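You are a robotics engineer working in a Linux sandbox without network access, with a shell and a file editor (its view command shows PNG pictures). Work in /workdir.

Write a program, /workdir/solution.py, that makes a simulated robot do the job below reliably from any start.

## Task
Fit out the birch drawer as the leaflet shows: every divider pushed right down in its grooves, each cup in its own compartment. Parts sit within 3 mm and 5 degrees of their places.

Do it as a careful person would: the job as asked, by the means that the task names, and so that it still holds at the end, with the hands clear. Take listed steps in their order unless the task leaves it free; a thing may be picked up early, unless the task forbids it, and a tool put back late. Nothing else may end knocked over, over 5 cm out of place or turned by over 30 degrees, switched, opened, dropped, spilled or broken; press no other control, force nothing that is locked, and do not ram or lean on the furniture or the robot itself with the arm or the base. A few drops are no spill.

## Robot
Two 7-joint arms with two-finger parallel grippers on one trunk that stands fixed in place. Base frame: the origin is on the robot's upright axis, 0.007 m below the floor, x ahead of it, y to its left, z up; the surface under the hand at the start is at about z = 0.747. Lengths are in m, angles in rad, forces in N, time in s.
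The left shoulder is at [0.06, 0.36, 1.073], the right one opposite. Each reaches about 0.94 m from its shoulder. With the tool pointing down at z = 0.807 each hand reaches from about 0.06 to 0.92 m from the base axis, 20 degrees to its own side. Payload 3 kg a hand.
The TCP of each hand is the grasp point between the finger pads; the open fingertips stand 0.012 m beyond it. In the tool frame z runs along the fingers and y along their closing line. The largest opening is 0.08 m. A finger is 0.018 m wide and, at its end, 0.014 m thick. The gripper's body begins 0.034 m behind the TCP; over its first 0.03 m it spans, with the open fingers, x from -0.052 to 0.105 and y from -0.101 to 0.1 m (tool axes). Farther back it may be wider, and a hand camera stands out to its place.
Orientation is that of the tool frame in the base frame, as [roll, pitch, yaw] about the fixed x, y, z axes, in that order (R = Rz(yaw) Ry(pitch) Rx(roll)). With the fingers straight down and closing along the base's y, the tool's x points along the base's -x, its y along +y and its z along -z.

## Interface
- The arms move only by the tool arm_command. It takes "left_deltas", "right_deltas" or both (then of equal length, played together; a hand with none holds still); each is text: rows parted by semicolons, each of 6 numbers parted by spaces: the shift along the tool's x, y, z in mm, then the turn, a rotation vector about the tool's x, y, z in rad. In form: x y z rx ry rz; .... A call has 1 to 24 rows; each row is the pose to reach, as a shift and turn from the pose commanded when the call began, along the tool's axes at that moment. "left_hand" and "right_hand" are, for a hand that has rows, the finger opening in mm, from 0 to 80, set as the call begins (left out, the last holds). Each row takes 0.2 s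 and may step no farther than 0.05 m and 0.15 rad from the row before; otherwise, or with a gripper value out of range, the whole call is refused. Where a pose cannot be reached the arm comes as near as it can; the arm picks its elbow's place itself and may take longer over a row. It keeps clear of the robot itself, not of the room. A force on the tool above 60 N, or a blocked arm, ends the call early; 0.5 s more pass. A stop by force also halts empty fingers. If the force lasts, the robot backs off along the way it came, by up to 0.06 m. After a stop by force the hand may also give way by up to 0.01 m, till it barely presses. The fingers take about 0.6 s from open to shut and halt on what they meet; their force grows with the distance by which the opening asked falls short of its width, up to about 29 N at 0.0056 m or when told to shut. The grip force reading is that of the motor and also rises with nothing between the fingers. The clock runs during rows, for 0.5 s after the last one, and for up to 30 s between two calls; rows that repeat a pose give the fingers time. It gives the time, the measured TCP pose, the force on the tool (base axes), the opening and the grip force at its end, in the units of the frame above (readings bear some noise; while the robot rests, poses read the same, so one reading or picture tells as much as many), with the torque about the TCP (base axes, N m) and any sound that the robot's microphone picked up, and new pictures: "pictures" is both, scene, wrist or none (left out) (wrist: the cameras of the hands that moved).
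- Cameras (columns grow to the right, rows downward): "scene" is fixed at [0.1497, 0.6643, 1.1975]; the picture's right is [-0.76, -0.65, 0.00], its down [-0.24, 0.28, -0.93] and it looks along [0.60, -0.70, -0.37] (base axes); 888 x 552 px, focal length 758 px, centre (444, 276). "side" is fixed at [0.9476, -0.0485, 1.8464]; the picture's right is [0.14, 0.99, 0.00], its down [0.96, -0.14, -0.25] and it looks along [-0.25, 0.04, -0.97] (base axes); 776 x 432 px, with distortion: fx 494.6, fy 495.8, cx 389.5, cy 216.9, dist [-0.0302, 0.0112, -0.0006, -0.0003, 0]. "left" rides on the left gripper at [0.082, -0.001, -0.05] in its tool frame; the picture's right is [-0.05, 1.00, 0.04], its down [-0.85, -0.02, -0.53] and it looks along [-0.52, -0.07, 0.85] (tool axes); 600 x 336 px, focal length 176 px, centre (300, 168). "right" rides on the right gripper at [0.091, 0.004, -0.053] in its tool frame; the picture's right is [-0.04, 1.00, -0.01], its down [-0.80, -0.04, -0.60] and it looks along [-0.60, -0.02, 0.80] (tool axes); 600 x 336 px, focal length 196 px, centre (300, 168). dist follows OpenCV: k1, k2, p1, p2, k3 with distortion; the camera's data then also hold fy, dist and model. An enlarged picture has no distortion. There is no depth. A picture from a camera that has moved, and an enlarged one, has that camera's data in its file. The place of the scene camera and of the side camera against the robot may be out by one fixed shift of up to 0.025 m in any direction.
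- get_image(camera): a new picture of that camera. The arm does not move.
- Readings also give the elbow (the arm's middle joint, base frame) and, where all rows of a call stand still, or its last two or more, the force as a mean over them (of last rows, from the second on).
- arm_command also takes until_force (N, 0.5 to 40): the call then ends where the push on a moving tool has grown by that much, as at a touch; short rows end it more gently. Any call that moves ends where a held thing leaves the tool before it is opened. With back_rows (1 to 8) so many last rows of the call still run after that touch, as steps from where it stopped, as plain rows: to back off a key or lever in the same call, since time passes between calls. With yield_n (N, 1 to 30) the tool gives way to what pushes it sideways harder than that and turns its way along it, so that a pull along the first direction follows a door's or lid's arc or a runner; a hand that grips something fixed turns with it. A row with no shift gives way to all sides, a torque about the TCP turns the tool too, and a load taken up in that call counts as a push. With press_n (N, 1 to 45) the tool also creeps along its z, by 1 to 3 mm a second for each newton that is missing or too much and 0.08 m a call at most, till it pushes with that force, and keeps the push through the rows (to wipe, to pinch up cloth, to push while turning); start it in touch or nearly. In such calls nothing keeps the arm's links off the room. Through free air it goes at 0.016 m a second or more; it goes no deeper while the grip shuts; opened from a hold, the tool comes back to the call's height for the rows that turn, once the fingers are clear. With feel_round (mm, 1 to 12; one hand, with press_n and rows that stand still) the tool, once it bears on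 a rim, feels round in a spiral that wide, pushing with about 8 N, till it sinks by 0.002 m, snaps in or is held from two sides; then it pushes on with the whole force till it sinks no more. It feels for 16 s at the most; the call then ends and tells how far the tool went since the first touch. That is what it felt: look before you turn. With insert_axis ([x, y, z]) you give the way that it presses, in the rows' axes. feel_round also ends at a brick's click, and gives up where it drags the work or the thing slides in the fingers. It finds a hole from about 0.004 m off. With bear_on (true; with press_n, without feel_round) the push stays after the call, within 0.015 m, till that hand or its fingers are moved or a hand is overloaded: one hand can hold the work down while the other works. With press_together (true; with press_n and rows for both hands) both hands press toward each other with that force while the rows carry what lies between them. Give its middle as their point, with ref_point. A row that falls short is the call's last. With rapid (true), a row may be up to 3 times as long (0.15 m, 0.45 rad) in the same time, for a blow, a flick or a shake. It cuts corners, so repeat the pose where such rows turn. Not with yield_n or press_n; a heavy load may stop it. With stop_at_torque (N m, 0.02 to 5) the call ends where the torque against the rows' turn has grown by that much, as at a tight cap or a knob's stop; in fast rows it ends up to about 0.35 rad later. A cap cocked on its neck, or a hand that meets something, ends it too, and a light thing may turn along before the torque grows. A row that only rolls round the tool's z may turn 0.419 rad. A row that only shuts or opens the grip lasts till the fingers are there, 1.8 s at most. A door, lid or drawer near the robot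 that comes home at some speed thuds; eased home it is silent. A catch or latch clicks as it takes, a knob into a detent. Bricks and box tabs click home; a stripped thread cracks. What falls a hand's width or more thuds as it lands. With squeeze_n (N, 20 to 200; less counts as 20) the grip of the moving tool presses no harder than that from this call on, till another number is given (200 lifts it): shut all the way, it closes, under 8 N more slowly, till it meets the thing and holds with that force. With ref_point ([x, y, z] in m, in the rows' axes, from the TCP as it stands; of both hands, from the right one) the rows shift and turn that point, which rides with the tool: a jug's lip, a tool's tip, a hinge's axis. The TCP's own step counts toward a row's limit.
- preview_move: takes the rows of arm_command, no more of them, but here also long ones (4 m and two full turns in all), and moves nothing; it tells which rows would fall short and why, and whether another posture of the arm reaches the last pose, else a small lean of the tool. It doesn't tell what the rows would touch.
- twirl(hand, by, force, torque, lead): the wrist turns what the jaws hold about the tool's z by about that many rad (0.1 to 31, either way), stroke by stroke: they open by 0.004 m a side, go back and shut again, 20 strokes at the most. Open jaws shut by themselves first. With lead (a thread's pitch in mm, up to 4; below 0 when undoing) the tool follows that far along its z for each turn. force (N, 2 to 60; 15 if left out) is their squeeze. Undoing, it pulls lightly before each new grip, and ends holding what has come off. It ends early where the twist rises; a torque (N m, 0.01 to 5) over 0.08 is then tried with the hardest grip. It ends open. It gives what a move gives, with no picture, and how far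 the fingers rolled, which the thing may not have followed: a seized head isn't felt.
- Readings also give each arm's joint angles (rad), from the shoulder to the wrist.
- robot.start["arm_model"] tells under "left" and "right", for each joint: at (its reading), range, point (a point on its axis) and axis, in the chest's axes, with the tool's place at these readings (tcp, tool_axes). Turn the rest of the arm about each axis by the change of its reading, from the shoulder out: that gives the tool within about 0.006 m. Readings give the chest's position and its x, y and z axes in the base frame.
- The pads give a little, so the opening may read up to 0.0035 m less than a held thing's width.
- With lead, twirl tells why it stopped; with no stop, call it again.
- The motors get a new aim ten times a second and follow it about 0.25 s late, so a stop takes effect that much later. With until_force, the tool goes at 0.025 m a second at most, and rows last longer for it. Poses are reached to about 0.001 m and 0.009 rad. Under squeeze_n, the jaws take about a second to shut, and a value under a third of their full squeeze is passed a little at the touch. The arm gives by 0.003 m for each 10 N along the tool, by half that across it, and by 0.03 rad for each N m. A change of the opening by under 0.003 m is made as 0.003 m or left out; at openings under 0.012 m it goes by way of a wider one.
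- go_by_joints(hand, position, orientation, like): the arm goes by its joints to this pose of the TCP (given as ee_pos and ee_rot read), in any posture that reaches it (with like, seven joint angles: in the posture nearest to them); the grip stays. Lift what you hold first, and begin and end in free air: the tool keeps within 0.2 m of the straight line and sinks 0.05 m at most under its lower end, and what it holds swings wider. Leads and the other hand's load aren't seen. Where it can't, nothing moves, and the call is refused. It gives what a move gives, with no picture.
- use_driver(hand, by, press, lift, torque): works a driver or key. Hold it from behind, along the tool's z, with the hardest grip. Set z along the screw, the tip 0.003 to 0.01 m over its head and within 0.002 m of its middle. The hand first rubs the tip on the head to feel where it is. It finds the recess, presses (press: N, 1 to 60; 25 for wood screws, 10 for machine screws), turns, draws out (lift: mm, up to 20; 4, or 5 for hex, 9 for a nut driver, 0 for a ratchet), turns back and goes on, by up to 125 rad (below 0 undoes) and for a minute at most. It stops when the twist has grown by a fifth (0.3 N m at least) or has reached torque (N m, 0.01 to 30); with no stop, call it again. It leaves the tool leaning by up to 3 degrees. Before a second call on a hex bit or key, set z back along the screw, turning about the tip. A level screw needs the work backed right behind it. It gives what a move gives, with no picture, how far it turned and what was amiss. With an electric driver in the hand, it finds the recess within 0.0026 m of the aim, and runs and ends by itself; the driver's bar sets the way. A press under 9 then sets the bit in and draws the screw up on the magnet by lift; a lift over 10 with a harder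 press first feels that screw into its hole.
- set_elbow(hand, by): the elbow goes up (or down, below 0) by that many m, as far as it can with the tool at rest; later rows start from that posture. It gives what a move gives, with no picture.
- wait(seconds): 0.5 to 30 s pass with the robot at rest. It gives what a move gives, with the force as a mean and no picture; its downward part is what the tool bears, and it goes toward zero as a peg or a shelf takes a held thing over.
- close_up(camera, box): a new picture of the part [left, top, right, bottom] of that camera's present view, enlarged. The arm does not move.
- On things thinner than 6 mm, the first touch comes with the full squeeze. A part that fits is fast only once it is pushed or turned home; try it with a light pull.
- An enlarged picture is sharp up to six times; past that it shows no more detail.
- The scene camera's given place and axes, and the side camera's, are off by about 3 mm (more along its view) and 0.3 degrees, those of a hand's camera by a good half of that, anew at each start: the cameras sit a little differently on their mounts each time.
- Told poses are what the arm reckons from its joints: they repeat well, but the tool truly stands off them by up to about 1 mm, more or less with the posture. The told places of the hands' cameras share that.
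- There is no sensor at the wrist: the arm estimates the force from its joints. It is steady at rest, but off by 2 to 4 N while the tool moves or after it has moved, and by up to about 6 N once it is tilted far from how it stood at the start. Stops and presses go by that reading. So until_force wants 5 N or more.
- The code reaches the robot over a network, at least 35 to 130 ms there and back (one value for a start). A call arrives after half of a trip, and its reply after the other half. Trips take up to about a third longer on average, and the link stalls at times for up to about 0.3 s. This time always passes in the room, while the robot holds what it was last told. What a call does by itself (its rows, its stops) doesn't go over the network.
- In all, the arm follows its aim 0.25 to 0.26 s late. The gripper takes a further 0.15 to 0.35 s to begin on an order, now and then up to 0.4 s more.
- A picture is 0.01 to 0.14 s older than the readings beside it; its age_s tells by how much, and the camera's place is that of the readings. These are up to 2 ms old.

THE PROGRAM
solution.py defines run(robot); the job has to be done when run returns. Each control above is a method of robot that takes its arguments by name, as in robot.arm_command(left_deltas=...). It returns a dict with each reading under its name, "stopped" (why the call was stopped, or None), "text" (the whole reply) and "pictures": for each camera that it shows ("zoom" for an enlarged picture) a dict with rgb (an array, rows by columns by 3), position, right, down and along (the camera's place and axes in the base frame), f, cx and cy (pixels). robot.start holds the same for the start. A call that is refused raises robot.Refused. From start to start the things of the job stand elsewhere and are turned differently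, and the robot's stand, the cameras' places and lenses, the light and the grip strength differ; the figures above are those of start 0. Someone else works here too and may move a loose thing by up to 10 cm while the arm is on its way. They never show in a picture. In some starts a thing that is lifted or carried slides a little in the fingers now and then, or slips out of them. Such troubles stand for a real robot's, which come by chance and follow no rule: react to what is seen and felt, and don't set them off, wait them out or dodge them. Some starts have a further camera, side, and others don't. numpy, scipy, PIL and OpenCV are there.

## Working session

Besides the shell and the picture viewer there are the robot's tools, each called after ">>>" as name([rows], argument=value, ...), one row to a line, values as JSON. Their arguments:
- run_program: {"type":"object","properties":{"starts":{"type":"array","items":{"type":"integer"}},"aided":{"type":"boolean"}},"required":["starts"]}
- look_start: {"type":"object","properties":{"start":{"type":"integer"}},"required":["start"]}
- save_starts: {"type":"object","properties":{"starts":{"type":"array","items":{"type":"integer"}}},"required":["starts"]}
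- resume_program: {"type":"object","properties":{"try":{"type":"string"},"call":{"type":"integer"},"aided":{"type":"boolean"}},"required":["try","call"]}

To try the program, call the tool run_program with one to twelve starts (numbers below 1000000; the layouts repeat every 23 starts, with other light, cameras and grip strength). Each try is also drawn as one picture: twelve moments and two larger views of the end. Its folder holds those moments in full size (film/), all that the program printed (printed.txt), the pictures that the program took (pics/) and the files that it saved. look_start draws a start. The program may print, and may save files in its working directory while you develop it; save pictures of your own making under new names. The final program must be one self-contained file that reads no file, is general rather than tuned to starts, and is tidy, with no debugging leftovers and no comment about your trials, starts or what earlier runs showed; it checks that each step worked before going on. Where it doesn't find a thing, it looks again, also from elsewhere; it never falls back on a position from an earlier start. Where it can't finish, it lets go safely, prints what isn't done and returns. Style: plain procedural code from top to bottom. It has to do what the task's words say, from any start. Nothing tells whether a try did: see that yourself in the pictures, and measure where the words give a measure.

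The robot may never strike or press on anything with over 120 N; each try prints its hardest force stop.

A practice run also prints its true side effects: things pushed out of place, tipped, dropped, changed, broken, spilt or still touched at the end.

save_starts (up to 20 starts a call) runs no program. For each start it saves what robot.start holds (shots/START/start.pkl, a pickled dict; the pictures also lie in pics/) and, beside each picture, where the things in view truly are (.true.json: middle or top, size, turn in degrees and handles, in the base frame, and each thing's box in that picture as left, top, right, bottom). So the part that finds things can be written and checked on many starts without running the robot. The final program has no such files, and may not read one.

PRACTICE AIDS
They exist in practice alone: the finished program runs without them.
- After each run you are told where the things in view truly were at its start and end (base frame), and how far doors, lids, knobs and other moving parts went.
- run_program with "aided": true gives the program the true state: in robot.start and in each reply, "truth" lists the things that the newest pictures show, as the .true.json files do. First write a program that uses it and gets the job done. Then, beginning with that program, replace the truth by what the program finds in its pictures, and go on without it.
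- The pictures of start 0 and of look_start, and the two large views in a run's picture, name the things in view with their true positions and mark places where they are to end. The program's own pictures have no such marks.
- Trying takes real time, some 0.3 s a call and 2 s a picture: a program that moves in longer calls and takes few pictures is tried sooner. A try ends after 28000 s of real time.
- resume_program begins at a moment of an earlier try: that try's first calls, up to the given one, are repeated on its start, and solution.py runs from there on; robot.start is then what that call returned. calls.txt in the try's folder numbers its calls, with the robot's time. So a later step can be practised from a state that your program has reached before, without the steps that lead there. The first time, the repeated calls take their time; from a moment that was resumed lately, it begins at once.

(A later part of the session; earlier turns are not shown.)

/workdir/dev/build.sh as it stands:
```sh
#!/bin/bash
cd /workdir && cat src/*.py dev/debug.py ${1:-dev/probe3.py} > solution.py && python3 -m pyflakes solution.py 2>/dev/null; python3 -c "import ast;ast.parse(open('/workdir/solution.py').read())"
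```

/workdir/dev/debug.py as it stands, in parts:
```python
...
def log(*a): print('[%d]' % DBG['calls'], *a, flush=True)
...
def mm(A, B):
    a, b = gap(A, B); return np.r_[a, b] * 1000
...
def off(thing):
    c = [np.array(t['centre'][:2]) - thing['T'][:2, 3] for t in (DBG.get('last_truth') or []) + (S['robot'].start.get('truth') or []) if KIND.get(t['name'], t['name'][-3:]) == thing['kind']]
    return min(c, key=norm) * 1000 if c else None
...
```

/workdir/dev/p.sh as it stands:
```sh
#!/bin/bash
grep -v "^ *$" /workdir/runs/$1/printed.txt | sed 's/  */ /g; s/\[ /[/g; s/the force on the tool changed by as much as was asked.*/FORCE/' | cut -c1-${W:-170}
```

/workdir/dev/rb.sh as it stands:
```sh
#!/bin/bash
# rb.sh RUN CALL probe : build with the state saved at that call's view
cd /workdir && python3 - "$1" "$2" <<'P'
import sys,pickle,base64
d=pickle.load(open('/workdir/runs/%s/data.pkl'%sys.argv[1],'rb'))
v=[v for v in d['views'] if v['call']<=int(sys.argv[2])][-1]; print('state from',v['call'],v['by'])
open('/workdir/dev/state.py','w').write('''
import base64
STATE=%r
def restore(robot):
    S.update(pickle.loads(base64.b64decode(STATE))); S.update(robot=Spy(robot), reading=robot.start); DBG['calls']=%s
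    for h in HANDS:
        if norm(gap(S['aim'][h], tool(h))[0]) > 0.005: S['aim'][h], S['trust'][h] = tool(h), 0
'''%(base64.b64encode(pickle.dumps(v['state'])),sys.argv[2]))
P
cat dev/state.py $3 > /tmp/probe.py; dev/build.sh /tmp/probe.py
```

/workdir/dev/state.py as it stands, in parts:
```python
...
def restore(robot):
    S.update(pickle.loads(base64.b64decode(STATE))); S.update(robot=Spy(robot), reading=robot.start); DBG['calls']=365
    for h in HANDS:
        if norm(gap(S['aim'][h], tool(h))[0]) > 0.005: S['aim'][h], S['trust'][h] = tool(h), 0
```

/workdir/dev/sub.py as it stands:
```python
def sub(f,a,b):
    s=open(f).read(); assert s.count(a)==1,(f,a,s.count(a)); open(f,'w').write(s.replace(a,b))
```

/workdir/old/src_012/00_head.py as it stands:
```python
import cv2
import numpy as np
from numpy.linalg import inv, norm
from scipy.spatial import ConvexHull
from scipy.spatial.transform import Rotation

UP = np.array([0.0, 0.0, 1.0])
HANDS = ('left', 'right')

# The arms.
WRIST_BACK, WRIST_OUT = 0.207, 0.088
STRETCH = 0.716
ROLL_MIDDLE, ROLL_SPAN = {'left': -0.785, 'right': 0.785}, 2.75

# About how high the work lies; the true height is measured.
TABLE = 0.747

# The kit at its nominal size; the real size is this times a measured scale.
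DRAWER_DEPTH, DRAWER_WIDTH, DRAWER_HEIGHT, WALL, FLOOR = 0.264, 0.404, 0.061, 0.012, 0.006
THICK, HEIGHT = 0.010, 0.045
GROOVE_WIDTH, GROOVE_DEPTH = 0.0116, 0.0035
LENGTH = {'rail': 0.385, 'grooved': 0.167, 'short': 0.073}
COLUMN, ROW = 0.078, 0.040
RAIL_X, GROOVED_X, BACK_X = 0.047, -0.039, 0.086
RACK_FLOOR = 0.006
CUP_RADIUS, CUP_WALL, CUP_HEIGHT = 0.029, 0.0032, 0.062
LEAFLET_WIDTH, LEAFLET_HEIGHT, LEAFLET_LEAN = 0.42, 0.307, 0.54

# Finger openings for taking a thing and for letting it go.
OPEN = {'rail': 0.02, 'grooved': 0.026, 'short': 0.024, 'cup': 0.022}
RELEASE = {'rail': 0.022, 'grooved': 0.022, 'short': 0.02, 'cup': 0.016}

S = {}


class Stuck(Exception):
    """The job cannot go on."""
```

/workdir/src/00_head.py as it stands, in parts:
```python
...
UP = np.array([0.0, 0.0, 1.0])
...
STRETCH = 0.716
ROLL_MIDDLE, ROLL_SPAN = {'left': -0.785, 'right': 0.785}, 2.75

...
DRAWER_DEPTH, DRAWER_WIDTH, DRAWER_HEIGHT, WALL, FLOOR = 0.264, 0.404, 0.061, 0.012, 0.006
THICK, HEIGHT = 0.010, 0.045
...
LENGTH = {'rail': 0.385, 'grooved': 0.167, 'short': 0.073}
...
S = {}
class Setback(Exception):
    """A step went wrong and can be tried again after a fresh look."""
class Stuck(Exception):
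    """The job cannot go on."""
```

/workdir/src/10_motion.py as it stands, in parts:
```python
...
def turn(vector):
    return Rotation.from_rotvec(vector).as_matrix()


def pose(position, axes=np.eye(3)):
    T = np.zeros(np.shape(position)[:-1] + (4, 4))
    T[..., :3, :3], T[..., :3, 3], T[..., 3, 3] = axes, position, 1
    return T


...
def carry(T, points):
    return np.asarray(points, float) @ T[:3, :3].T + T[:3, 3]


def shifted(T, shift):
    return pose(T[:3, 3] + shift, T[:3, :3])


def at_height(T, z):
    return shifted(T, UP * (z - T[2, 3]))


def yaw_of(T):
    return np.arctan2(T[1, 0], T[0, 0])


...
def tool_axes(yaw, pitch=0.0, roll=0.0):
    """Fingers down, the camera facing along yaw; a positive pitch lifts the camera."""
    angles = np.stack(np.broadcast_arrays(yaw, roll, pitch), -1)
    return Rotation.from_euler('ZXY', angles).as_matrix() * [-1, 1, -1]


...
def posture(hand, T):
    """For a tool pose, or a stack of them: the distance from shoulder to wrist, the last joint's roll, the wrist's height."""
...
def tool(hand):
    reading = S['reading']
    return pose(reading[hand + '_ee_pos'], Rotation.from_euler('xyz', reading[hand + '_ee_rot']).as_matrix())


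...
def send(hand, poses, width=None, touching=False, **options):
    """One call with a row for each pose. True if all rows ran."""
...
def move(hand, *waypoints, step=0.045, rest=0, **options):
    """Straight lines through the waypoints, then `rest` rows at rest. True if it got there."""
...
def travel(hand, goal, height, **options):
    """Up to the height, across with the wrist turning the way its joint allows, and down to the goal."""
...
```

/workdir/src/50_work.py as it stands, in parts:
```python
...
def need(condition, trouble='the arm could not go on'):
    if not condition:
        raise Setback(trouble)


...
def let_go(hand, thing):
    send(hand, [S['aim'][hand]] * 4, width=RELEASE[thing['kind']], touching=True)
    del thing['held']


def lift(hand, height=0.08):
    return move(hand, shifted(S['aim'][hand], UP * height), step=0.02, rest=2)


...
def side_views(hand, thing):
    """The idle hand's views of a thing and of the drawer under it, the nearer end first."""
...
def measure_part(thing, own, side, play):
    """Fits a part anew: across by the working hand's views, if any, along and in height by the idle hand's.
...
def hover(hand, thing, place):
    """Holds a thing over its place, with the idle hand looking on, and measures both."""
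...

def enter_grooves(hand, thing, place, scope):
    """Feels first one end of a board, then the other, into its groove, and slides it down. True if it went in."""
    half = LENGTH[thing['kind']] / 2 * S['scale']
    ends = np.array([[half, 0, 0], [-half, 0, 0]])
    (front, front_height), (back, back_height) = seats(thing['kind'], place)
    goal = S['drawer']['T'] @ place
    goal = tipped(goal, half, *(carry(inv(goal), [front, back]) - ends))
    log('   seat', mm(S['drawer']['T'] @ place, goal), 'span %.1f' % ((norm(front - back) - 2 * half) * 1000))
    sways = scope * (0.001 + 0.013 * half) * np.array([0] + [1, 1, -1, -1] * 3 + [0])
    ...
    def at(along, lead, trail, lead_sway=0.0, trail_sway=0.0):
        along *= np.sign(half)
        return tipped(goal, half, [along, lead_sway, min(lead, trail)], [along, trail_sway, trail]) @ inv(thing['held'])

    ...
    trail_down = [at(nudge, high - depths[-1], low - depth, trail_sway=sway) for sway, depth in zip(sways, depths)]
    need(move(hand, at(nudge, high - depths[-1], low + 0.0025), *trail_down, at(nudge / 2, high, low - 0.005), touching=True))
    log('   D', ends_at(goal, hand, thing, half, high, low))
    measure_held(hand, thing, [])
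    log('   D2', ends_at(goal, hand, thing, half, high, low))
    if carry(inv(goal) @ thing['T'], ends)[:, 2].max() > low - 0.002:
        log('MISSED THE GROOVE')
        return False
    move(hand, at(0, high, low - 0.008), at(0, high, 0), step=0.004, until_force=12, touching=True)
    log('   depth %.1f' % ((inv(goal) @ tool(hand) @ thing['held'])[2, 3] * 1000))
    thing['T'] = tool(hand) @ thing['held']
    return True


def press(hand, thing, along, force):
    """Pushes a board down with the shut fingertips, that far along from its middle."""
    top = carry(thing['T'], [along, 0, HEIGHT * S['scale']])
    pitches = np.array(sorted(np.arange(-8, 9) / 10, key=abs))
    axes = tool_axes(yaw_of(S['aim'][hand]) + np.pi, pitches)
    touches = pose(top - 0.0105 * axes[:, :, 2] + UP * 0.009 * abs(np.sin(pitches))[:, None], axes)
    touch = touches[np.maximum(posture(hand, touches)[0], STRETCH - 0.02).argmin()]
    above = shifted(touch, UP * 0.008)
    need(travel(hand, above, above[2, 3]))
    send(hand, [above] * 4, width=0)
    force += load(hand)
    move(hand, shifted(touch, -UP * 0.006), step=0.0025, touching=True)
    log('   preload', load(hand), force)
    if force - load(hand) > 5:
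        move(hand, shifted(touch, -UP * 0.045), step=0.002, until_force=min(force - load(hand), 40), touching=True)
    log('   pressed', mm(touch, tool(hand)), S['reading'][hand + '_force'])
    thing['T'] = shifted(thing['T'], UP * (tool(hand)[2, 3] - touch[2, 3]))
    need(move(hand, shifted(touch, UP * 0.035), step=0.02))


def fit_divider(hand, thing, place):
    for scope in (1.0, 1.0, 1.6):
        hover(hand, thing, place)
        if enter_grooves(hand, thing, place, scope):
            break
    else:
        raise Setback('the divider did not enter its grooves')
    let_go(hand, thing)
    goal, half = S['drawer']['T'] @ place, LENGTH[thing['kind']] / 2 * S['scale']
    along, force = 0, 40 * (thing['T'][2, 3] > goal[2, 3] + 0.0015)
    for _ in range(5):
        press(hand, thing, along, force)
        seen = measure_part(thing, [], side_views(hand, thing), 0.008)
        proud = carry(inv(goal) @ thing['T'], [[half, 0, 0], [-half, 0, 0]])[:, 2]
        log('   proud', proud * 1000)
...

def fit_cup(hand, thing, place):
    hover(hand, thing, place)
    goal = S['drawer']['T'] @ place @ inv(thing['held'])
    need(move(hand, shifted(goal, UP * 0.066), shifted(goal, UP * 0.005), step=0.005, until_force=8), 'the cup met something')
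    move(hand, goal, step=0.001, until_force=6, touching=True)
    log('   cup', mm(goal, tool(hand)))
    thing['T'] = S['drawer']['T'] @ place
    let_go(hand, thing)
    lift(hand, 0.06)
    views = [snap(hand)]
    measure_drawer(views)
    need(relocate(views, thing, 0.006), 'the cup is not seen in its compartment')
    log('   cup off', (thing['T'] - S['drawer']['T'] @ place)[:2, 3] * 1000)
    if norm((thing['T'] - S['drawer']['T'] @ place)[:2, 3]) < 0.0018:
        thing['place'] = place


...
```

```bash
cd /workdir && for r in 020 021 022 023; do echo "== $r"; W=120 dev/p.sh ${r}_start75 | cut -d' ' -f2- | sed 's/ M .*//' | head -34; done
```

```text
== 020
cmd 0 0 0 at [-0.12 -0.02 2.7 0.58 4.17 1.28] F [0.18 -0.41 3.3 ]
x cmd -1 0 0 at [-0.23 -0.23 2.7 2.76 4.17 1.29] F [1.51 0.21 3.6 ]
x cmd -2 0 0 at [-0.31 0.1 2.7 0.58 4.17 1.28] F [2.54 -1.15 2.7 ]
x cmd -3 0 0 at [-1.41 0.12 2.8 -0.43 4.16 3.28] F [3.53 -1.4 2.9 ]
x cmd -4 0 0 at [-2.31 0.07 2.8 -0.43 4.16 3.28] F [5.69 -2.12 2.3 ]
x cmd -5 0 0 at [-2.34 0.18 2.8 -0.43 2.16 4.28] F [7.09 -2.2 2. ]
x cmd -3 0 0 at [-2.17 -0.22 2.7 2.76 2.17 1.29] F [2.32 0.37 3.5 ]
x cmd -1 0 0 at [-1.67 -0.25 2.6 2.76 2.17 1.29] F [-0.86 0.74 4.3 ]
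x cmd 1 0 0 at [-0.43 -0.22 2.4 2.76 4.17 1.29] F [-1.46 0.88 4.4 ]
x cmd 3 0 0 at [0.05 -0.45 2.4 2.77 4.17 -0.71] F [-5.15 1.18 5.3 ]
x cmd -2 0 0 at [-0.81 0.09 2.4 -0.42 4.17 1.28] F [2.67 -0.55 4.1 ]
y cmd -2 1.5 0 at [-1.1 0.2 2.4 -3.43 4.15 3.27] F [3.31 -3.49 2.8 ]
y cmd -2 3 0 at [-1.38 0.37 2.7 -7.43 4.14 4.26] F [2.66 -6.26 2.39]
y cmd -2 0 0 at [-1.31 0.19 2.6 1.58 4.17 1.28] F [1.19 -0.17 3.7 ]
y cmd -2 -1.5 0 at [-1.34 -0.2 2.4 4.76 4.17 1.29] F [-0.03 1.3 4.9 ]
y cmd -2 -3 0 at [-1.2 -0.6 2.4 7.76 2.19 4.31] F [0.16 4.69 5.71]
y cmd -2 0 0 at [-1.25 -0.01 2.4 1.76 2.17 1.28] F [1.77 -0.6 3.8 ]
z cmd -2 0 -2 at [-1.26 -0.25 2.4 -2.42 2.16 1.27] F [0.77 -0.55 6.8 ]
z cmd -2 0 -4 at [-1.16 -0.33 2.4 -4.42 2.16 1.26] F [-0.01 -0.11 10. ]
z cmd -2 0 -6 at [-0.84 -0.67 1.6 -2.42 1.16 1.27] F [-0.57 0.62 12.3 ]
z cmd -2 0 -9 at [-0.77 -0.58 0.5 -2.42 2.16 3.27] F [-2.29 2.21 16.1 ]
z cmd -2 0 -12 at [-0.55 -0.79 0.3 -2.42 1.15 5.27] F [-4.09 4.01 20.9 ]
up cmd -2 0 -6 at [-0.64 -0.58 0.3 -2.42 1.16 3.27] F [-1.28 0.56 10.5 ]
up cmd -2 0 -3 at [-0.61 -0.19 0.3 -2.42 1.16 1.27] F [0.02 -1.31 5. ]
up cmd -2 0 0 at [-1.1 0.14 0.5 -2.42 1.16 3.27] F [1.3 -3.68 -0.3 ]
up cmd -2 0 3 at [-1.4 0.23 0.6 -0.42 1.16 3.27] F [2.73 -3.15 -5. ]
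== 021
cmd 0 0 25 at [0.11 0.14 25.4 ] F [-1.06 0.46 -2.11]
---- 0 0
cmd 0 0 4.5 at [0.26 0.53 5.1 ] F [0.36 1.28 1.3 ]
z cmd 0 0 -1 at [0.38 0.18 -0.1 ] F [0.35 -0.72 2. ]
z cmd 0 0 -4 at [0.85 -0.44 0.11] F [-0.57 1.44 7.8 ]
z cmd 0 0 -8 at [0.85 -0.65 -0.29] F [-0.09 1.71 12.6 ]
up cmd 0 0 4 at [-0.34 0.26 -0.3 ] F [1.47 -3.19 -7.39]
cmd 0 0 25 at [-0.09 0.15 25.2 ] F [-1.06 0.56 -1.21]
---- -1 0
cmd 0 0 4.5 at [0.07 0.56 4.85] F [0.31 2.09 0.9 ]
z cmd 0 0 -1 at [0.62 0.42 0.95] F [-0.81 2.15 3.99]
z cmd 0 0 -4 at [0.76 0.32 0.65] F [-0.54 3.74 7.39]
z cmd 0 0 -8 at [0.94 -0. -1.64] F [-1.95 4.12 12.58]
up cmd 0 0 4 at [-0.26 0.74 -1.75] F [3.36 -2. -9.68]
cmd 0 0 25 at [-0.38 -0.02 25.05] F [-0.14 0.81 -2.3 ]
---- -2 0
cmd 0 0 4.5 at [-0.13 0.14 4.8 ] F [0.23 0.49 -0.2 ]
z cmd 0 0 -1 at [0.76 -0.86 2.51] F [-0.51 0.73 7.2 ]
z cmd 0 0 -4 at [1.06 -1.05 2.31] F [-2.3 1.33 10.88]
z cmd 0 0 -8 at [0.77 -1.12 1.41] F [-5.6 4.03 18.16]
up cmd 0 0 4 at [0.07 0.14 4.4 ] F [-0.28 0.32 -0.3 ]
cmd 0 0 25 at [0.05 0.48 24.8 ] F [0.35 0.68 -1.6 ]
---- 0 -1
cmd 0 0 4.5 at [0.53 0.49 4.86] F [-0.08 0.41 0.1 ]
z cmd 0 0 -1 at [-0.21 0.57 0.76] F [-1.67 2.8 3.79]
z cmd 0 0 -4 at [-0.29 0.47 0.66] F [-2.89 4.97 9.48]
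z cmd 0 0 -8 at [-0.24 0.1 0.56] F [-3.67 6.02 16.07]
up cmd 0 0 4 at [0.6 -0.26 4.36] F [0.97 -0.56 -0.59]
cmd 0 0 25 at [0.25 0.1 24.56] F [-0.3 -0.28 -2.6 ]
---- 0 1
cmd 0 0 4.5 at [0.98 -0.47 11.05] F [-3.14 2.28 9.38]
z cmd 0 0 -1 at [1.61 -2.4 9.76] F [-2.88 2.37 15.98]
z cmd 0 0 -4 at [0.6 -2.61 8.65] F [-7.31 4.12 19.25]
z cmd 0 0 -8 at [-0.61 -3.07 6.25] F [-11.13 4.14 21.62]
== 022
REPLY None left hand out of reach, approached as far as the arm can: row 5 (row 5: the arm is stretched; short by 
REPLY None left hand out of reach, approached as far as the arm can: row 1 (row 1: the arm is stretched; short by 
== 023
--- in at [0.74 -0.5 0.01 1. -2. 0.01] F [-2.04 2.22 8.89]
x 0.5 at [0.41 -0.58 -0.5 1. -4. 0.01] F [-1.86 1.51 6.79]
x 1.0 at [-0.33 -0.13 -1.7 -1.19 1. 0.99] F [0.82 1.06 5.71]
x 1.0 at [-0.24 -0.43 -2.7 -1.19 1. 0.99] F [-1.26 1.58 7.59]
--- in at [-0.33 1.39 -5.3 4.98 1.01 3.02] F [0.03 2.4 1.3 ]
y 0.5 at [0.39 1.25 -10.2 4.98 1.01 3.02] F [-0.6 3.64 0.19]
y 1.0 at [-0.39 -0.92 -14.9 -1. 1. -0. ] F [-0.08 -1.5 -1.2 ]
y 1.0 at [0.28 -0.36 -19.8 -1. 1. -0. ] F [-0.23 -0.69 -0.8 ]
--- in at [-0.31 -0.15 -5.4 1. 1. 0. ] F [-0.02 -0.4 0.2 ]
roll 0.5 at [0.05 -0.48 -10.3 -2.19 -0. -0.01] F [0.79 -0.35 -1.59]
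roll 1.0 at [0.17 0.02 -15. 1. 1. 0. ] F [0.85 -1.15 -1.59]
roll 1.0 at [0.15 -0.11 -20. 3. 2. 0.01] F [-0.73 -0.56 -0.9 ]
--- in at [-0.06 -0.05 -5.6 -4.19 -0. -0.02] F [1.12 0.24 -0.09]
pitch 0.5 at [0.33 -0.44 -10.2 -6.18 -2.01 -0.03] F [-1.73 -0.6 -1.01]
pitch 1.0 at [0.45 -0.29 -14.8 1. -2. 0.01] F [-0.45 0.73 -1.5 ]
pitch 1.0 at [0.29 -0.27 -19.9 -4.19 1. -0.02] F [-0.7 -0.06 -0.7 ]
--- in at [0.2 -0.16 -5.2 -4.17 1. -2.02] F [0.11 -0.01 -1.2 ]
yaw 0.5 at [0.12 -0.39 -10.7 -2.17 1. -2.01] F [-0.25 -0.89 0.3 ]
yaw 1.0 at [0.39 -0.37 -16. -1.11 -0. -11.01] F [-0.16 0.61 -0.6 ]
yaw 1.0 at [0.12 -0.39 -20.9 -2.19 -0. 0.99] F [-0.7 -1.76 0.2 ]
```

```bash
cd /workdir && W=130 dev/p.sh 019_start93 | grep -E "D2|depth|proud|preload|pressed" | head -44
```

```text
[76] D2 [0.51 -0.54 -5.72 0.52 0.53 -3.43]
[77] depth 1.3
[81] preload 12.7 -0.3
[81] pressed [-0.46 -1.5 -0.62 3.59 0. 1.55] [-2.8, -1.9, 12.7]
[84] proud [0.48 0.46]
[112] D2 [0.98 -0.32 -16.11 0.98 -0.34 -6.54]
[113] depth 14.7
[117] preload 14.7 40.1
[118] pressed [-1.71 -0.51 12.37 -3.59 -2. -0. ] [0.6, -1.0, 4.5]
[120] proud [0.28 0.04]
[134] D2 [0.95 0.2 -15.01 0.95 -0.12 -5.11]
[135] depth 16.1
[139] preload 13.6 39.5
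[140] pressed [-3.8 -0.68 14.11 1.58 -14. -1.99] [1.5, -1.4, 4.2]
[142] proud [0.71 0.18]
[156] D2 [1.17 0.07 -14.59 1.18 0.4 -5.42]
[157] depth 13.8
[161] preload 14.2 41.4
[162] pressed [-3.23 -1.29 11.96 -0.4 -7. 1. ] [0.6, -1.2, 2.8]
[164] proud [0.33 -0.12]
[178] D2 [1.34 -0.2 -15.67 1.35 0.17 -5.51]
[179] depth 14.9
[183] preload 13.2 41.8
[184] pressed [-2.56 -2.25 13. 10.59 -7. 0.04] [0.7, -1.2, 2.4]
[186] proud [0.1 0.09]
[212] D2 [-0.41 -0.26 -15.36 -0.41 -0.24 -4.95]
[213] depth 0.8
[217] preload 12.1 0.8
[217] pressed [-1.17 -0.7 -1.2 -1.75 -6. -0.79] [-2.3, -0.7, 12.1]
[219] proud [0.05 -0.08]
[234] D2 [0.27 0.52 -15.86 0.27 -0.02 -5.13]
[235] depth 0.4
[239] preload 11.8 -0.7
[239] pressed [-0.41 0.86 -1.64 -5.32 -1.01 2.73] [-1.4, -2.5, 11.8]
[241] proud [0.48 -0.01]
[255] D2 [0.77 -0.13 -15.56 0.77 -0.27 -4.64]
[256] depth 0.6
[260] preload 12.0 -0.1
[260] pressed [-0.36 0.6 -1.13 -1.6 -5. -1.81] [-2.0, -2.6, 12.0]
[262] proud [0.22 0.13]
[276] D2 [-0.13 -0.06 -15.91 -0.13 -0.21 -4.43]
[277] depth 0.7
[281] preload 12.2 0.7
[281] pressed [-0.3 -0.42 -1.24 3.59 -3. -1.91] [-0.7, -3.1, 12.2]
```

```bash
cd /workdir && cat > dev/probe7.py <<'E'

def run(robot):
    restore(robot)
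    thing = [t for t in S['things'] if 'held' in t][0]; hand = thing['hand']
    base = tool(hand) @ thing['held']; R = base[:3, :3]
    base = at_height(base, S['table'] + FLOOR * S['scale'])
    def P(x, y, z, r=(0, 0, 0)): return base @ pose(np.array([x, y, z]) / 1000, turn(r)) @ inv(thing['held'])
    def tell(tag): log(tag, 'at', mm(base, tool(hand) @ thing['held'])[:3], 'F', np.array(S['reading'][hand + '_force']) @ R, 'M', np.array(S['reading'][hand + '_torque']) @ R)
    log(R[:, 0])
    for z in (24, 21, 18, 16, 14, 12, 10, 8, 6, 4, 2, 0, -2, -4, -6, -9, -12, -6, 0, 4, 8, 12, 16, 20, 24, 30):
        move(hand, P(0, 0, z), step=0.004, rest=2, touching=True); tell(z)
    print(' ' * 2500)
E
dev/rb.sh 019_start93 112 dev/probe7.py
```

```text
state from 112 side_views
```

>>> resume_program(try="019_start93", call=112)

```text
start 93: the program ran to its end; ended at 282 s after 26 calls; force stops 0; side effects: org lane3 is still touched; picture: runs/030_start93/film.png
truly, at the start (base frame, m): birch drawer middle [0.692, -0.081, 0.772], turned -101.0 degrees; long drawer rail middle [0.9, -0.135, 0.77], turned 90.0 degrees; grooved divider middle [0.757, 0.333, 0.77], turned 165.0 degrees; grooved divider middle [0.745, 0.286, 0.77], turned 165.0 degrees; grooved divider middle [0.732, 0.239, 0.77], turned 165.0 degrees; grooved divider middle [0.719, 0.193, 0.77], turned 165.0 degrees; short divider middle [0.538, -0.353, 0.77], turned -100.0 degrees; short divider middle [0.585, -0.344, 0.77], turned -101.0 degrees; short divider middle [0.63, -0.353, 0.77], turned -101.0 degrees; short divider middle [0.674, -0.362, 0.77], turned -101.0 degrees; short divider middle [0.718, -0.371, 0.77], turned -101.0 degrees; short divider middle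 [0.759, -0.392, 0.77], turned -101.0 degrees; short divider middle [0.807, -0.388, 0.77], turned -101.0 degrees; white organizer cup middle [0.885, -0.509, 0.773], turned -124.0 degrees; blue organizer cup middle [0.756, -0.498, 0.773], turned -47.0 degrees; red organizer cup middle [0.639, -0.481, 0.773], turned -141.0 degrees
truly, at the end (base frame, m): birch drawer middle [0.69, -0.077, 0.772], turned -101.0 degrees; long drawer rail middle [0.739, -0.087, 0.794], turned 79.0 degrees; grooved divider middle [0.757, 0.333, 0.77], turned 165.0 degrees; grooved divider middle [0.745, 0.286, 0.77], turned 165.0 degrees; grooved divider middle [0.732, 0.239, 0.77], turned 165.0 degrees; grooved divider middle [0.673, 0.054, 0.799], turned 169.0 degrees; short divider middle [0.538, -0.353, 0.77], turned -100.0 degrees; short divider middle [0.585, -0.344, 0.77], turned -101.0 degrees; short divider middle [0.63, -0.353, 0.77], turned -101.0 degrees; short divider middle [0.674, -0.362, 0.77], turned -101.0 degrees; short divider middle [0.718, -0.371, 0.77], turned -101.0 degrees; short divider middle [0.759, -0.392, 0.77], turned -101.0 degrees; short divider middle [0.807, -0.388, 0.77], turned -101.0 degrees; white organizer cup middle [0.885, -0.509, 0.773], turned -124.0 degrees; blue organizer cup middle [0.756, -0.498, 0.773], turned -47.0 degrees; red organizer cup middle [0.639, -0.481, 0.773], turned -141.0 degrees
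```

```bash
cd /workdir && W=200 dev/p.sh 030_start93 | cut -d' ' -f2-
```

```text
[-0.98 0.19 0. ]
24 at [0.05 0.46 24.03] F [-0.03 0.71 -0.3 ] M [-0.08 0.14 -0.08]
21 at [0.2 0.19 20.63] F [0.22 0.96 -0.4 ] M [-0.13 0.25 -0.05]
18 at [0.04 0.48 17.83] F [-0.73 1.69 0.2 ] M [-0.15 0.09 -0.01]
16 at [0.27 0.26 16.08] F [-2.54 3.69 0.61] M [-0.1 -0.03 0.02]
14 at [0.27 0.26 16.08] F [-1.18 3.53 4.41] M [-0.08 -0.05 0.02]
12 at [0.19 0.26 16.13] F [0.85 3.1 8.1 ] M [-0.09 -0.06 0.01]
10 at [0.1 0.36 15.97] F [2.42 2.37 11.5 ] M [-0.1 -0.04 0.01]
8 at [-0.47 0.18 15.08] F [3.71 2. 13.7 ] M [-0.16 0.14 0.03]
6 at [-0.99 0.72 13.65] F [2.9 0.93 14.9 ] M [-0.06 0.2 0.04]
4 at [-1.54 0.53 12.29] F [2.09 -0.14 14.8 ] M [-0.05 0.26 0. ]
2 at [-1.96 0.56 9.89] F [2.27 -0.01 15.2 ] M [-0.12 0.3 0.01]
0 at [-1.94 0.38 9.36] F [4.44 -0.72 17.39] M [-0.15 0.35 0.03]
-2 at [-1.88 0.6 6.36] F [0.58 0.28 15.1 ] M [-0.05 0.27 0.09]
-4 at [-1.97 0.49 4.56] F [0.82 0.63 16.5 ] M [-0.08 0.33 0.13]
-6 at [-1.85 0.41 2.76] F [2.66 -0.45 16.49] M [-0.13 0.37 0.16]
-9 at [-2. 0.56 1.55] F [1.08 0.37 19.5 ] M [-0.18 0.1 0.17]
-12 at [-1.89 0.72 0.65] F [2.47 0.62 24.1 ] M [-0.24 -0.23 0.15]
-6 at [-1.88 0.62 0.65] F [-4.68 1.72 13.21] M [-0.22 -0.2 0.13]
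0 at [-0.58 0.21 0.55] F [-5.21 2.26 2.72] M [-0.22 -0.02 0.14]
4 at [-0.05 0.14 0.69] F [-4.81 2.25 -4.39] M [-0.16 0.2 0.12]
8 at [-0.26 -0.19 5.4 ] F [-0.31 2.1 -8.9 ] M [-0.15 0.38 -0.08]
12 at [-0.52 -0.27 9.68] F [-0.14 1.21 -8. ] M [-0.24 0.39 -0.13]
16 at [-0.06 -0.03 13.38] F [-0.04 1.74 -8.2 ] M [-0.33 0.28 -0.09]
20 at [0.09 -0.27 19.9 ] F [-0.16 0.28 -1.8 ] M [-0.26 -0.14 -0.18]
24 at [0.51 -0.3 23.2 ] F [0.94 0.9 -2.8 ] M [-0.28 -0. -0.21]
30 at [0.33 -0.35 29.2 ] F [-0.02 0.61 -3.6 ] M [-0.26 -0.04 -0.11]
```

```bash
cd /workdir && python3 -c "
import cv2
a=cv2.imread('runs/030_start93/film.png'); cv2.imwrite('dev/a.png',a[600:])"
```

```text
(no output)
```

View /workdir/dev/a.png

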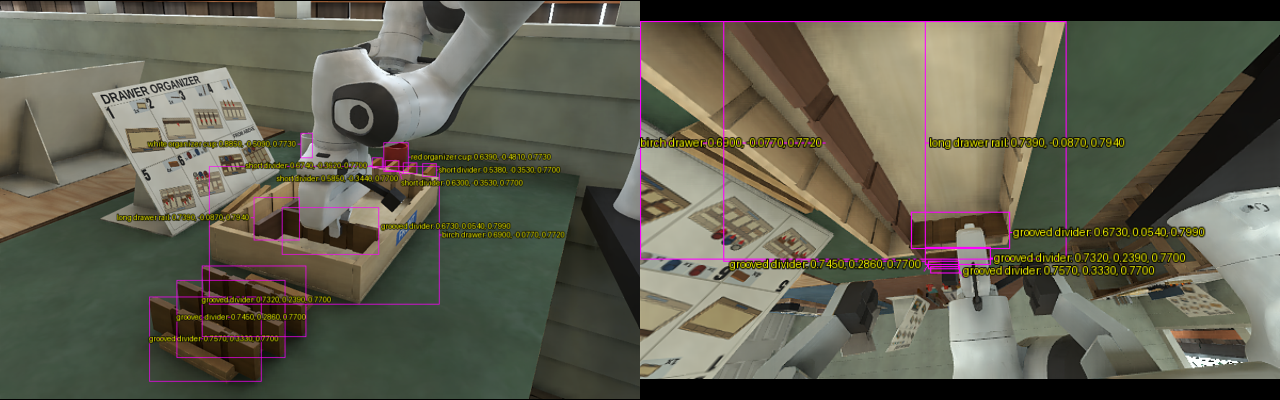

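```bash
cd /workdir && W=130 dev/p.sh 019_start93 | grep -E "D2|depth|proud|pressed" | sed -n '37,60p'; head -3 runs/023_start75/calls.txt; grep -l "" runs/*_start75/printed.txt; W=100 dev/p.sh 023_start75 | head -1
sed -i 's/for z in (24, .*/for z in (42, 40, 38, 36, 34, 32, 29, 26, 23, 20, 17, 14, 11, 8, 5, 2, -1, -4, -7, -10, -13, -6, 0):/' dev/probe7.py
```

```text
[297] D2 [-0.38 0.08 -3.82 -0.37 -0.26 -2.98]
[298] depth 40.7
[303] pressed [-1.53 -1.95 33.56 5.59 -0. -0. ] [-0.2, -3.3, 19.2]
[305] proud [4.93 5.02]
[309] pressed [-2.38 -3.56 2.85 6.6 -5.99 2.02] [-0.5, -1.8, 5.6]
[311] proud [-0.27 -0.23]
[325] D2 [0.04 0.11 -3.42 0.04 -0.16 -2.83]
[326] depth 39.6
[331] pressed [-0.72 -1.9 37.05 0.59 2. 1. ] [-0.2, -1.2, 17.6]
[333] proud [0.64 0.81]
[347] D2 [-1.23 -0.4 -15.17 -1.23 -0.29 -4.34]
[348] depth 15.4
[353] pressed [-1.36 -1.3 13.18 3.59 -2. 0. ] [-0.5, -2.0, 5.6]
[355] proud [-0.04 -0.04]
1 2.8 s arm_command
2 2.9 s close_up
3 5.8 s arm_command
runs/018_start75/printed.txt
runs/019_start75/printed.txt
runs/020_start75/printed.txt
runs/021_start75/printed.txt
runs/022_start75/printed.txt
runs/023_start75/printed.txt
runs/024_start75/printed.txt
runs/025_start75/printed.txt
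runs/026_start75/printed.txt
runs/027_start75/printed.txt
[301] --- in at [0.74 -0.5 0.01 1. -2. 0.01] F [-2.04 2.22 8.89]
```

```bash
cd /workdir && dev/rb.sh 019_start93 297 dev/probe7.py
```

```text
state from 297 side_views
```

>>> resume_program(try="019_start93", call=297)

```text
start 93: the program ran to its end; ended at 679 s after 23 calls; force stops 0; side effects: org stop4 is still touched; picture: runs/031_start93/film.png
truly, at the start (base frame, m): birch drawer middle [0.692, -0.081, 0.772], turned -101.0 degrees; long drawer rail middle [0.9, -0.135, 0.77], turned 90.0 degrees; grooved divider middle [0.757, 0.333, 0.77], turned 165.0 degrees; grooved divider middle [0.745, 0.286, 0.77], turned 165.0 degrees; grooved divider middle [0.732, 0.239, 0.77], turned 165.0 degrees; grooved divider middle [0.719, 0.193, 0.77], turned 165.0 degrees; short divider middle [0.538, -0.353, 0.77], turned -100.0 degrees; short divider middle [0.585, -0.344, 0.77], turned -101.0 degrees; short divider middle [0.63, -0.353, 0.77], turned -101.0 degrees; short divider middle [0.674, -0.362, 0.77], turned -101.0 degrees; short divider middle [0.718, -0.371, 0.77], turned -101.0 degrees; short divider middle [0.759, -0.392, 0.77], turned -101.0 degrees; short divider middle [0.807, -0.388, 0.77], turned -101.0 degrees; white organizer cup middle [0.885, -0.509, 0.773], turned -124.0 degrees; blue organizer cup middle [0.756, -0.498, 0.773], turned -47.0 degrees; red organizer cup middle [0.639, -0.481, 0.773], turned -141.0 degrees
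truly, at the end (base frame, m): birch drawer middle [0.692, -0.078, 0.772], turned -101.0 degrees; long drawer rail middle [0.741, -0.089, 0.77], turned 79.0 degrees; grooved divider middle [0.628, -0.195, 0.77], turned 169.0 degrees; grooved divider middle [0.643, -0.112, 0.77], turned 169.0 degrees; grooved divider middle [0.659, -0.03, 0.77], turned 169.0 degrees; grooved divider middle [0.675, 0.053, 0.77], turned 169.0 degrees; short divider middle [0.807, 0.028, 0.77], turned -10.0 degrees; short divider middle [0.79, -0.055, 0.77], turned 169.0 degrees; short divider middle [0.775, -0.137, 0.77], turned 170.0 degrees; short divider middle [0.682, 0.094, 0.77], turned -100.0 degrees; short divider middle [0.71, 0.004, 0.77], turned -101.0 degrees; short divider middle [0.759, -0.392, 0.77], turned -101.0 degrees; short divider middle [0.807, -0.388, 0.77], turned -101.0 degrees; white organizer cup middle [0.885, -0.509, 0.773], turned -124.0 degrees; blue organizer cup middle [0.756, -0.498, 0.773], turned -47.0 degrees; red organizer cup middle [0.639, -0.481, 0.773], turned -141.0 degrees
```

```bash
cd /workdir && W=200 dev/p.sh 031_start93 | cut -d' ' -f2-; W=130 dev/p.sh 019_start75 | grep -E "D2|depth|proud|pressed" | sed -n '37,52p'
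```

```text
[0.19 0.98 -0. ]
42 at [0.09 0.16 45.14] F [-1.03 1.66 6.29] M [0.04 -0.04 0.03]
40 at [0.21 0.08 44.64] F [-0.73 1.72 8.09] M [0.04 0.04 -0.01]
38 at [0.56 0.23 43.75] F [-0.54 3.39 10.59] M [0.17 0.04 -0.1 ]
36 at [1.07 -0.09 42.15] F [-0.22 3.86 11.69] M [0.26 0.07 -0.15]
34 at [1.09 0.12 41.65] F [-1.57 4.53 13.69] M [0.22 0.1 -0.12]
32 at [1.11 -0.05 40.75] F [-1.05 3.41 15.39] M [0.21 0.08 -0.19]
29 at [1.65 -0.26 38.85] F [-1.81 3.68 17.29] M [0.17 -0.13 -0.05]
26 at [2.05 -0.19 36.35] F [-0.83 3.87 17.19] M [0.09 -0. -0.05]
23 at [2.42 -0.11 33.15] F [0.13 3.64 16.19] M [0.26 0.14 -0.06]
20 at [2.4 -0.45 30.05] F [-0.42 3.33 17.29] M [0.21 -0.01 -0.06]
17 at [2.58 -0.33 27.45] F [-0.89 3.65 18.29] M [0.06 -0.02 -0.03]
14 at [2.73 -0.18 23.35] F [-1.73 4.82 18.18] M [0.15 -0. -0.19]
11 at [2.54 -0.1 21.75] F [-2.09 3.02 17.99] M [0.13 -0.11 -0.06]
8 at [2.46 -0.39 16.45] F [-2.19 3.5 15.09] M [0.01 -0.27 0.02]
5 at [2.64 -0.19 14.75] F [-3.46 6.43 20.88] M [0.09 -0.24 -0.18]
2 at [2.62 -0.1 12.05] F [-3.63 5.17 19.58] M [0. -0.11 -0.13]
-1 at [2.8 0.03 9.15] F [-3.83 4.63 19.38] M [0.02 -0.21 -0.02]
-4 at [2.66 -0.31 6.15] F [-3.36 4.3 18.39] M [0.03 -0.07 -0.04]
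-7 at [2.64 -0.22 3.85] F [-3.46 3.78 18.69] M [0.12 -0.13 -0.18]
-10 at [2.6 -0.15 0.55] F [-4.6 6.01 19.98] M [0.15 -0.1 -0.21]
-13 at [2.69 -0.33 0.45] F [-6.86 8.24 25.07] M [0.18 -0.12 -0.21]
-6 at [2.58 -0.06 0.45] F [-1.81 2.03 11.99] M [0.08 -0.18 -0.13]
0 at [1.09 -0.12 0.45] F [0.85 -1.25 3.5 ] M [0.15 -0.23 -0.1 ]
[220] pressed [-1.01 0.21 -1.46 0.32 -2. -0.89] [-4.4, -4.1, 12.8]
[222] proud [-0.53 -0.56]
[236] D2 [0.6 0.06 -15.3 0.6 -0.06 -5.19]
[237] depth 0.3
[241] pressed [-0.51 0.64 -1.92 -1.59 -5. -0.53] [-3.2, -2.3, 13.4]
[243] proud [-0.61 -0.37]
[257] D2 [0.49 0.19 -16.18 0.49 0. -5.85]
[258] depth 0.6
[262] pressed [-0.71 0.56 -1.34 -0.59 -2. 4.41] [-4.9, -2.8, 14.2]
[264] proud [-0.26 -0.3 ]
[278] D2 [0.2 0.1 -16.58 0.2 -0.3 -5.8 ]
[279] depth 0.3
[283] pressed [-0.23 0.11 -1.6 -1.6 -2. -3.54] [-4.7, -5.4, 13.3]
[285] proud [0.47 0.25]
[299] D2 [-0.1 -0.06 -2.34 -0.1 -0.16 -2.19]
[300] depth 41.2
```

```bash
cd /workdir && sed -i 's/move(hand, P(0, 0, z), step=0.004, rest=2, touching=True); tell(z)/move(hand, P(0, 0, z), step=0.004, rest=2, touching=True); tell(z)\n        if load(hand) > 48: break/; s/-13, -6, 0)/-13, -16, -19, -22, -25)/' dev/probe7.py && dev/rb.sh 019_start75 299 dev/probe7.py
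```

```text
state from 299 side_views
```

>>> resume_program(try="019_start75", call=299)

```text
start 75: the program ran to its end; ended at 638 s after 25 calls; force stops 0; side effects: org stop4 is still touched; picture: runs/032_start75/film.png
truly, at the start (base frame, m): birch drawer middle [0.617, 0.023, 0.775], turned -87.0 degrees; long drawer rail middle [0.84, -0.038, 0.773], turned 100.0 degrees; grooved divider middle [0.718, 0.416, 0.773], turned 138.0 degrees; grooved divider middle [0.698, 0.373, 0.773], turned 139.0 degrees; grooved divider middle [0.657, 0.349, 0.773], turned 138.0 degrees; grooved divider middle [0.627, 0.315, 0.773], turned 138.0 degrees; short divider middle [0.532, -0.289, 0.773], turned -93.0 degrees; short divider middle [0.574, -0.291, 0.773], turned -93.0 degrees; short divider middle [0.616, -0.293, 0.773], turned -93.0 degrees; short divider middle [0.658, -0.295, 0.773], turned -93.0 degrees; short divider middle [0.7, -0.297, 0.773], turned -93.0 degrees; short divider middle [0.743, -0.299, 0.773], turned -93.0 degrees; short divider middle [0.785, -0.301, 0.773], turned -93.0 degrees; white organizer cup middle [0.752, -0.402, 0.775], turned -91.0 degrees; blue organizer cup middle [0.622, -0.419, 0.775], turned 13.0 degrees; red organizer cup middle [0.912, -0.404, 0.775], turned -82.0 degrees
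truly, at the end (base frame, m): birch drawer middle [0.62, 0.023, 0.775], turned -87.0 degrees; long drawer rail middle [0.667, 0.026, 0.773], turned 93.0 degrees; grooved divider middle [0.588, -0.096, 0.773], turned -176.0 degrees; grooved divider middle [0.584, -0.018, 0.773], turned -176.0 degrees; grooved divider middle [0.58, 0.06, 0.773], turned -176.0 degrees; grooved divider middle [0.575, 0.139, 0.773], turned -176.0 degrees; short divider middle [0.7, 0.145, 0.773], turned -177.0 degrees; short divider middle [0.704, 0.067, 0.773], turned -177.0 degrees; short divider middle [0.709, -0.011, 0.773], turned -177.0 degrees; short divider middle [0.572, 0.177, 0.773], turned -86.0 degrees; short divider middle [0.618, 0.103, 0.773], turned -87.0 degrees; short divider middle [0.742, -0.299, 0.773], turned -93.0 degrees; short divider middle [0.785, -0.301, 0.773], turned -93.0 degrees; white organizer cup middle [0.752, -0.402, 0.775], turned -91.0 degrees; blue organizer cup middle [0.622, -0.419, 0.775], turned 13.0 degrees; red organizer cup middle [0.912, -0.404, 0.775], turned -82.0 degrees
```

```bash
cd /workdir && W=200 dev/p.sh 032_start75 | cut -d' ' -f2-
```

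```text
[-0.06 1. -0.01]
42 at [-0.22 -0.04 43.01] F [0.27 -0.22 2.4 ] M [0.02 0.15 -0.07]
40 at [-0.22 0.02 43.01] F [0.14 -0.51 5.2 ] M [-0.03 0.25 0.01]
38 at [-0.14 -0.38 43.01] F [-0.43 0.53 8.6 ] M [-0.05 0.21 0.05]
36 at [0.16 -0.58 41.81] F [-1.3 1.28 10.39] M [-0.03 0.19 0.11]
34 at [0.3 -0.58 41.81] F [-1.98 2.02 13.89] M [-0.01 0.22 0.14]
32 at [0.26 -0.61 41.11] F [-3.22 3.49 17.18] M [-0.04 0.13 0.16]
29 at [0.53 -0.72 40.62] F [-4.48 4.76 21.47] M [-0. 0.14 0.19]
26 at [1.34 -0.84 38.82] F [-3.38 4.9 23.28] M [0.06 0.24 0.25]
23 at [1.49 -1.15 38.82] F [-5.12 6.51 27.36] M [0.08 0.23 0.28]
20 at [2.04 -1.15 37.43] F [-4.85 6.29 29.96] M [0.04 0.12 0.16]
17 at [2.1 -1.35 37.23] F [-5.49 8.03 35.06] M [0.08 0.13 0.18]
14 at [2.86 -0.99 32.73] F [-4.18 7.85 31.87] M [0.2 0.12 0.18]
11 at [2.94 -1.26 32.73] F [-6.72 9.5 36.85] M [0.24 0.14 0.19]
8 at [3.01 -1.36 32.53] F [-6.83 11.71 41.75] M [0.3 0.14 0.19]
5 at [2.91 -1.56 27.13] F [-7.31 11.94 40.65] M [0.04 0.25 0.07]
2 at [3. -1.66 27.03] F [-8.93 13.94 45.63] M [0.09 0.31 0.07]
-1 at [2.6 -1.14 20.43] F [-6.74 11.11 38.15] M [0.09 0.18 0.16]
-4 at [2.6 -1.28 20.33] F [-8.55 13.31 43.24] M [0.1 0.22 0.18]
-7 at [3.05 -1.3 13.03] F [-7.17 10.33 36.85] M [0.13 0.08 0.2 ]
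-10 at [3.04 -1.48 12.93] F [-9.19 12.45 42.03] M [0.14 0.08 0.21]
-13 at [2.78 -1.39 7.23] F [-7.4 9.74 36.15] M [0.02 0.2 0.22]
-16 at [2.88 -1.47 7.13] F [-9.02 11.94 41.43] M [0.02 0.27 0.21]
-19 at [3.03 -1.31 1.23] F [-8.38 10.3 36.94] M [0.1 0.05 0.1 ]
-22 at [3.12 -1.48 1.23] F [-10.29 12.41 41.63] M [0.1 0.08 0.11]
-25 at [3.51 -1.6 -2.16] F [-9.9 12.29 41.33] M [0.01 0.04 -0.03]
```

```bash
cd /workdir && cat dev/sub.py && python3 - <<'E'
exec(open('dev/sub.py').read())
f='src/50_work.py'
s=open(f).read()
a=s.index("    move(hand, at(0, high, low - 0.008), at(0, high, 0), step=0.004"); b=s.index("def fit_cup")
s=s[:a]+'''    move(hand, at(0, high, low - 0.008), at(0, high, 0), step=0.004, until_force=12, touching=True)
    log('   depth %.1f' % ((inv(goal) @ tool(hand) @ thing['held'])[2, 3] * 1000))
    push_down(hand, at(0, high, 0))
    thing['T'] = tool(hand) @ thing['held']
    return True


def press(hand, thing, along, depth):
    """Pushes a board down by that depth with the shut fingertips, that far along from its middle."""
    top = carry(thing['T'], [along, 0, HEIGHT * S['scale']])
    pitches = np.array(sorted(np.arange(-8, 9) / 10, key=abs))
    axes = tool_axes(yaw_of(S['aim'][hand]) + np.pi, pitches)
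    touches = pose(top - 0.0105 * axes[:, :, 2] + UP * 0.009 * abs(np.sin(pitches))[:, None], axes)
    touch = touches[np.maximum(posture(hand, touches)[0], STRETCH - 0.02).argmin()]
    above = shifted(touch, UP * 0.008)
    need(travel(hand, above, above[2, 3]))
    send(hand, [above] * 4, width=0)
    push_down(hand, shifted(touch, -UP * depth))
    thing['T'] = shifted(thing['T'], UP * (tool(hand)[2, 3] - touch[2, 3]))
    need(lift(hand, 0.035))


def fit_divider(hand, thing, place):
    for scope in (1.0, 1.0, 1.6):
        hover(hand, thing, place)
        if enter_grooves(hand, thing, place, scope):
            break
    else:
        raise Setback('the divider did not enter its grooves')
    let_go(hand, thing)
    need(lift(hand, 0.055))
    goal, half = S['drawer']['T'] @ place, LENGTH[thing['kind']] / 2 * S['scale']
    for _ in range(20):
        views = side_views(hand, thing)
        need(measure_part(thing, [], views, 0.008) or measure_part(thing, [], views, 0.025), 'the divider is not seen in its grooves')
        proud = carry(inv(goal) @ thing['T'], [[half, 0, 0], [-half, 0, 0]])[:, 2]
        log('   proud', proud * 1000)
        if proud.max() < 0.0015:
            thing.update(T=goal, place=place)
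            return
        # A tight divider goes down more easily end by end.
        press(hand, thing, 0.6 * half * np.sign(proud[0] - proud[1]), min(proud.max(), np.ptp(proud) + 0.004))
    raise Stuck('a divider does not go right down')


'''+s[b:]
s=s.replace('''def enter_grooves(''','''def push_down(hand, goal):
    """Pushes on, bit by bit, till the tool is at the goal or bears as much as it may; then eases off."""
    for _ in range(30):
        way = tool(hand)[2, 3] - goal[2, 3]
        stride = min(max(way, 0) + 0.003, (HARDEST_PUSH - norm(S['reading'][hand + '_force'])) / ARM_STIFFNESS)
        if stride < 0.001 or not move(hand, at_height(goal, S['aim'][hand][2, 3] - stride), step=0.0025, rest=1, touching=True):
            break
        if way < 0.0015:
            break
    log('   pushed', _, mm(goal, tool(hand)), S['reading'][hand + '_force'])
    move(hand, at_height(goal, tool(hand)[2, 3]), step=0.006, rest=1, touching=True)


def enter_grooves(''')
open(f,'w').write(s)
s=open('src/00_head.py').read()
s=s.replace("ROLL_MIDDLE, ROLL_SPAN =","ARM_STIFFNESS, HARDEST_PUSH = 3300, 56\nROLL_MIDDLE, ROLL_SPAN =")
open('src/00_head.py','w').write(s)
E
W=170 dev/p.sh 019_start100 | grep -v FORCE | grep -nE "MISSED|direct|relay|looking|SETBACK|STUCK|found .*cup" | cut -c1-200 | tail -34
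```

```text
def sub(f,a,b):
    s=open(f).read(); assert s.count(a)==1,(f,a,s.count(a)); open(f,'w').write(s.replace(a,b))
17:[37] found cup 0.93 [731.51 -392.59 740.74] 0 [0.49 1.59]
18:[37] found cup 0.89 [566.42 -412.26 740.74] -0 [0.58 1.26]
19:[37] found cup 0.89 [942.31 -387.32 740.74] 0 [-0.31 1.32]
21:[37] rail relay right cost 9.9 [-168.52 0. 38. ] pitch -0.30 roll 0.00
25:[48] rail direct right cost 0.4 [-0. 0. 38.] pitch -0.00 roll 0.00
44:[72] grooved divider direct left cost 1.0 [21.33 0. 38. ] pitch -0.00 roll 0.00
63:[95] grooved divider direct left cost 1.0 [21.33 0. 38. ] pitch -0.00 roll 0.00
82:[117] grooved divider direct left cost 1.0 [21.33 0. 38. ] pitch -0.00 roll 0.00
101:[139] grooved divider direct left cost 1.1 [21.33 0. 38. ] pitch -0.00 roll 0.00
120:[160] back divider relay right cost 0.4 [0. 0. 38.] pitch -0.00 roll 0.00
124:[171] back divider direct left cost 0.2 [-0. 0. 38.] pitch -0.00 roll 0.00
144:[193] back divider direct right cost 1.5 [0. 0. 38.] pitch -0.20 roll 0.00
163:[215] back divider direct right cost 0.3 [0. 0. 38.] pitch -0.00 roll 0.00
182:[236] cross divider direct right cost 1.2 [0. 0. 38.] pitch -0.10 roll 0.00
201:[257] cross divider direct right cost 0.4 [0. 0. 38.] pitch -0.00 roll 0.00
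214:[270] MISSED THE GROOVE
231:[287] cross divider direct right cost 0.4 [0. 0. 38.] pitch -0.00 roll 0.00
250:[309] cross divider direct right cost 0.6 [0. 0. 38.] pitch -0.00 roll 0.00
269:[331] white cup relay right cost 2.8 [0. 29.22 63.99] pitch -0.60 roll 0.00
273:[341] white cup direct left cost 0.0 [-29.22 0. 63.99] pitch -0.00 roll 0.00
275:white cup: the part is not where it was; looking again.
276:[345] SETBACK [('birch drawer', [0.671, 0.0, 0.774], -98.0, 0), ('white organizer cup', [0.333, -0.373, 1.033], -111.0, 35)]
279:[410] found cup 0.70 [731.11 -392.41 740.74] 0 [0.89 1.41]
280:[410] found cup 0.65 [566.07 -412.23 740.74] -0 [0.93 1.23]
281:[410] STUCK not all parts were found
```

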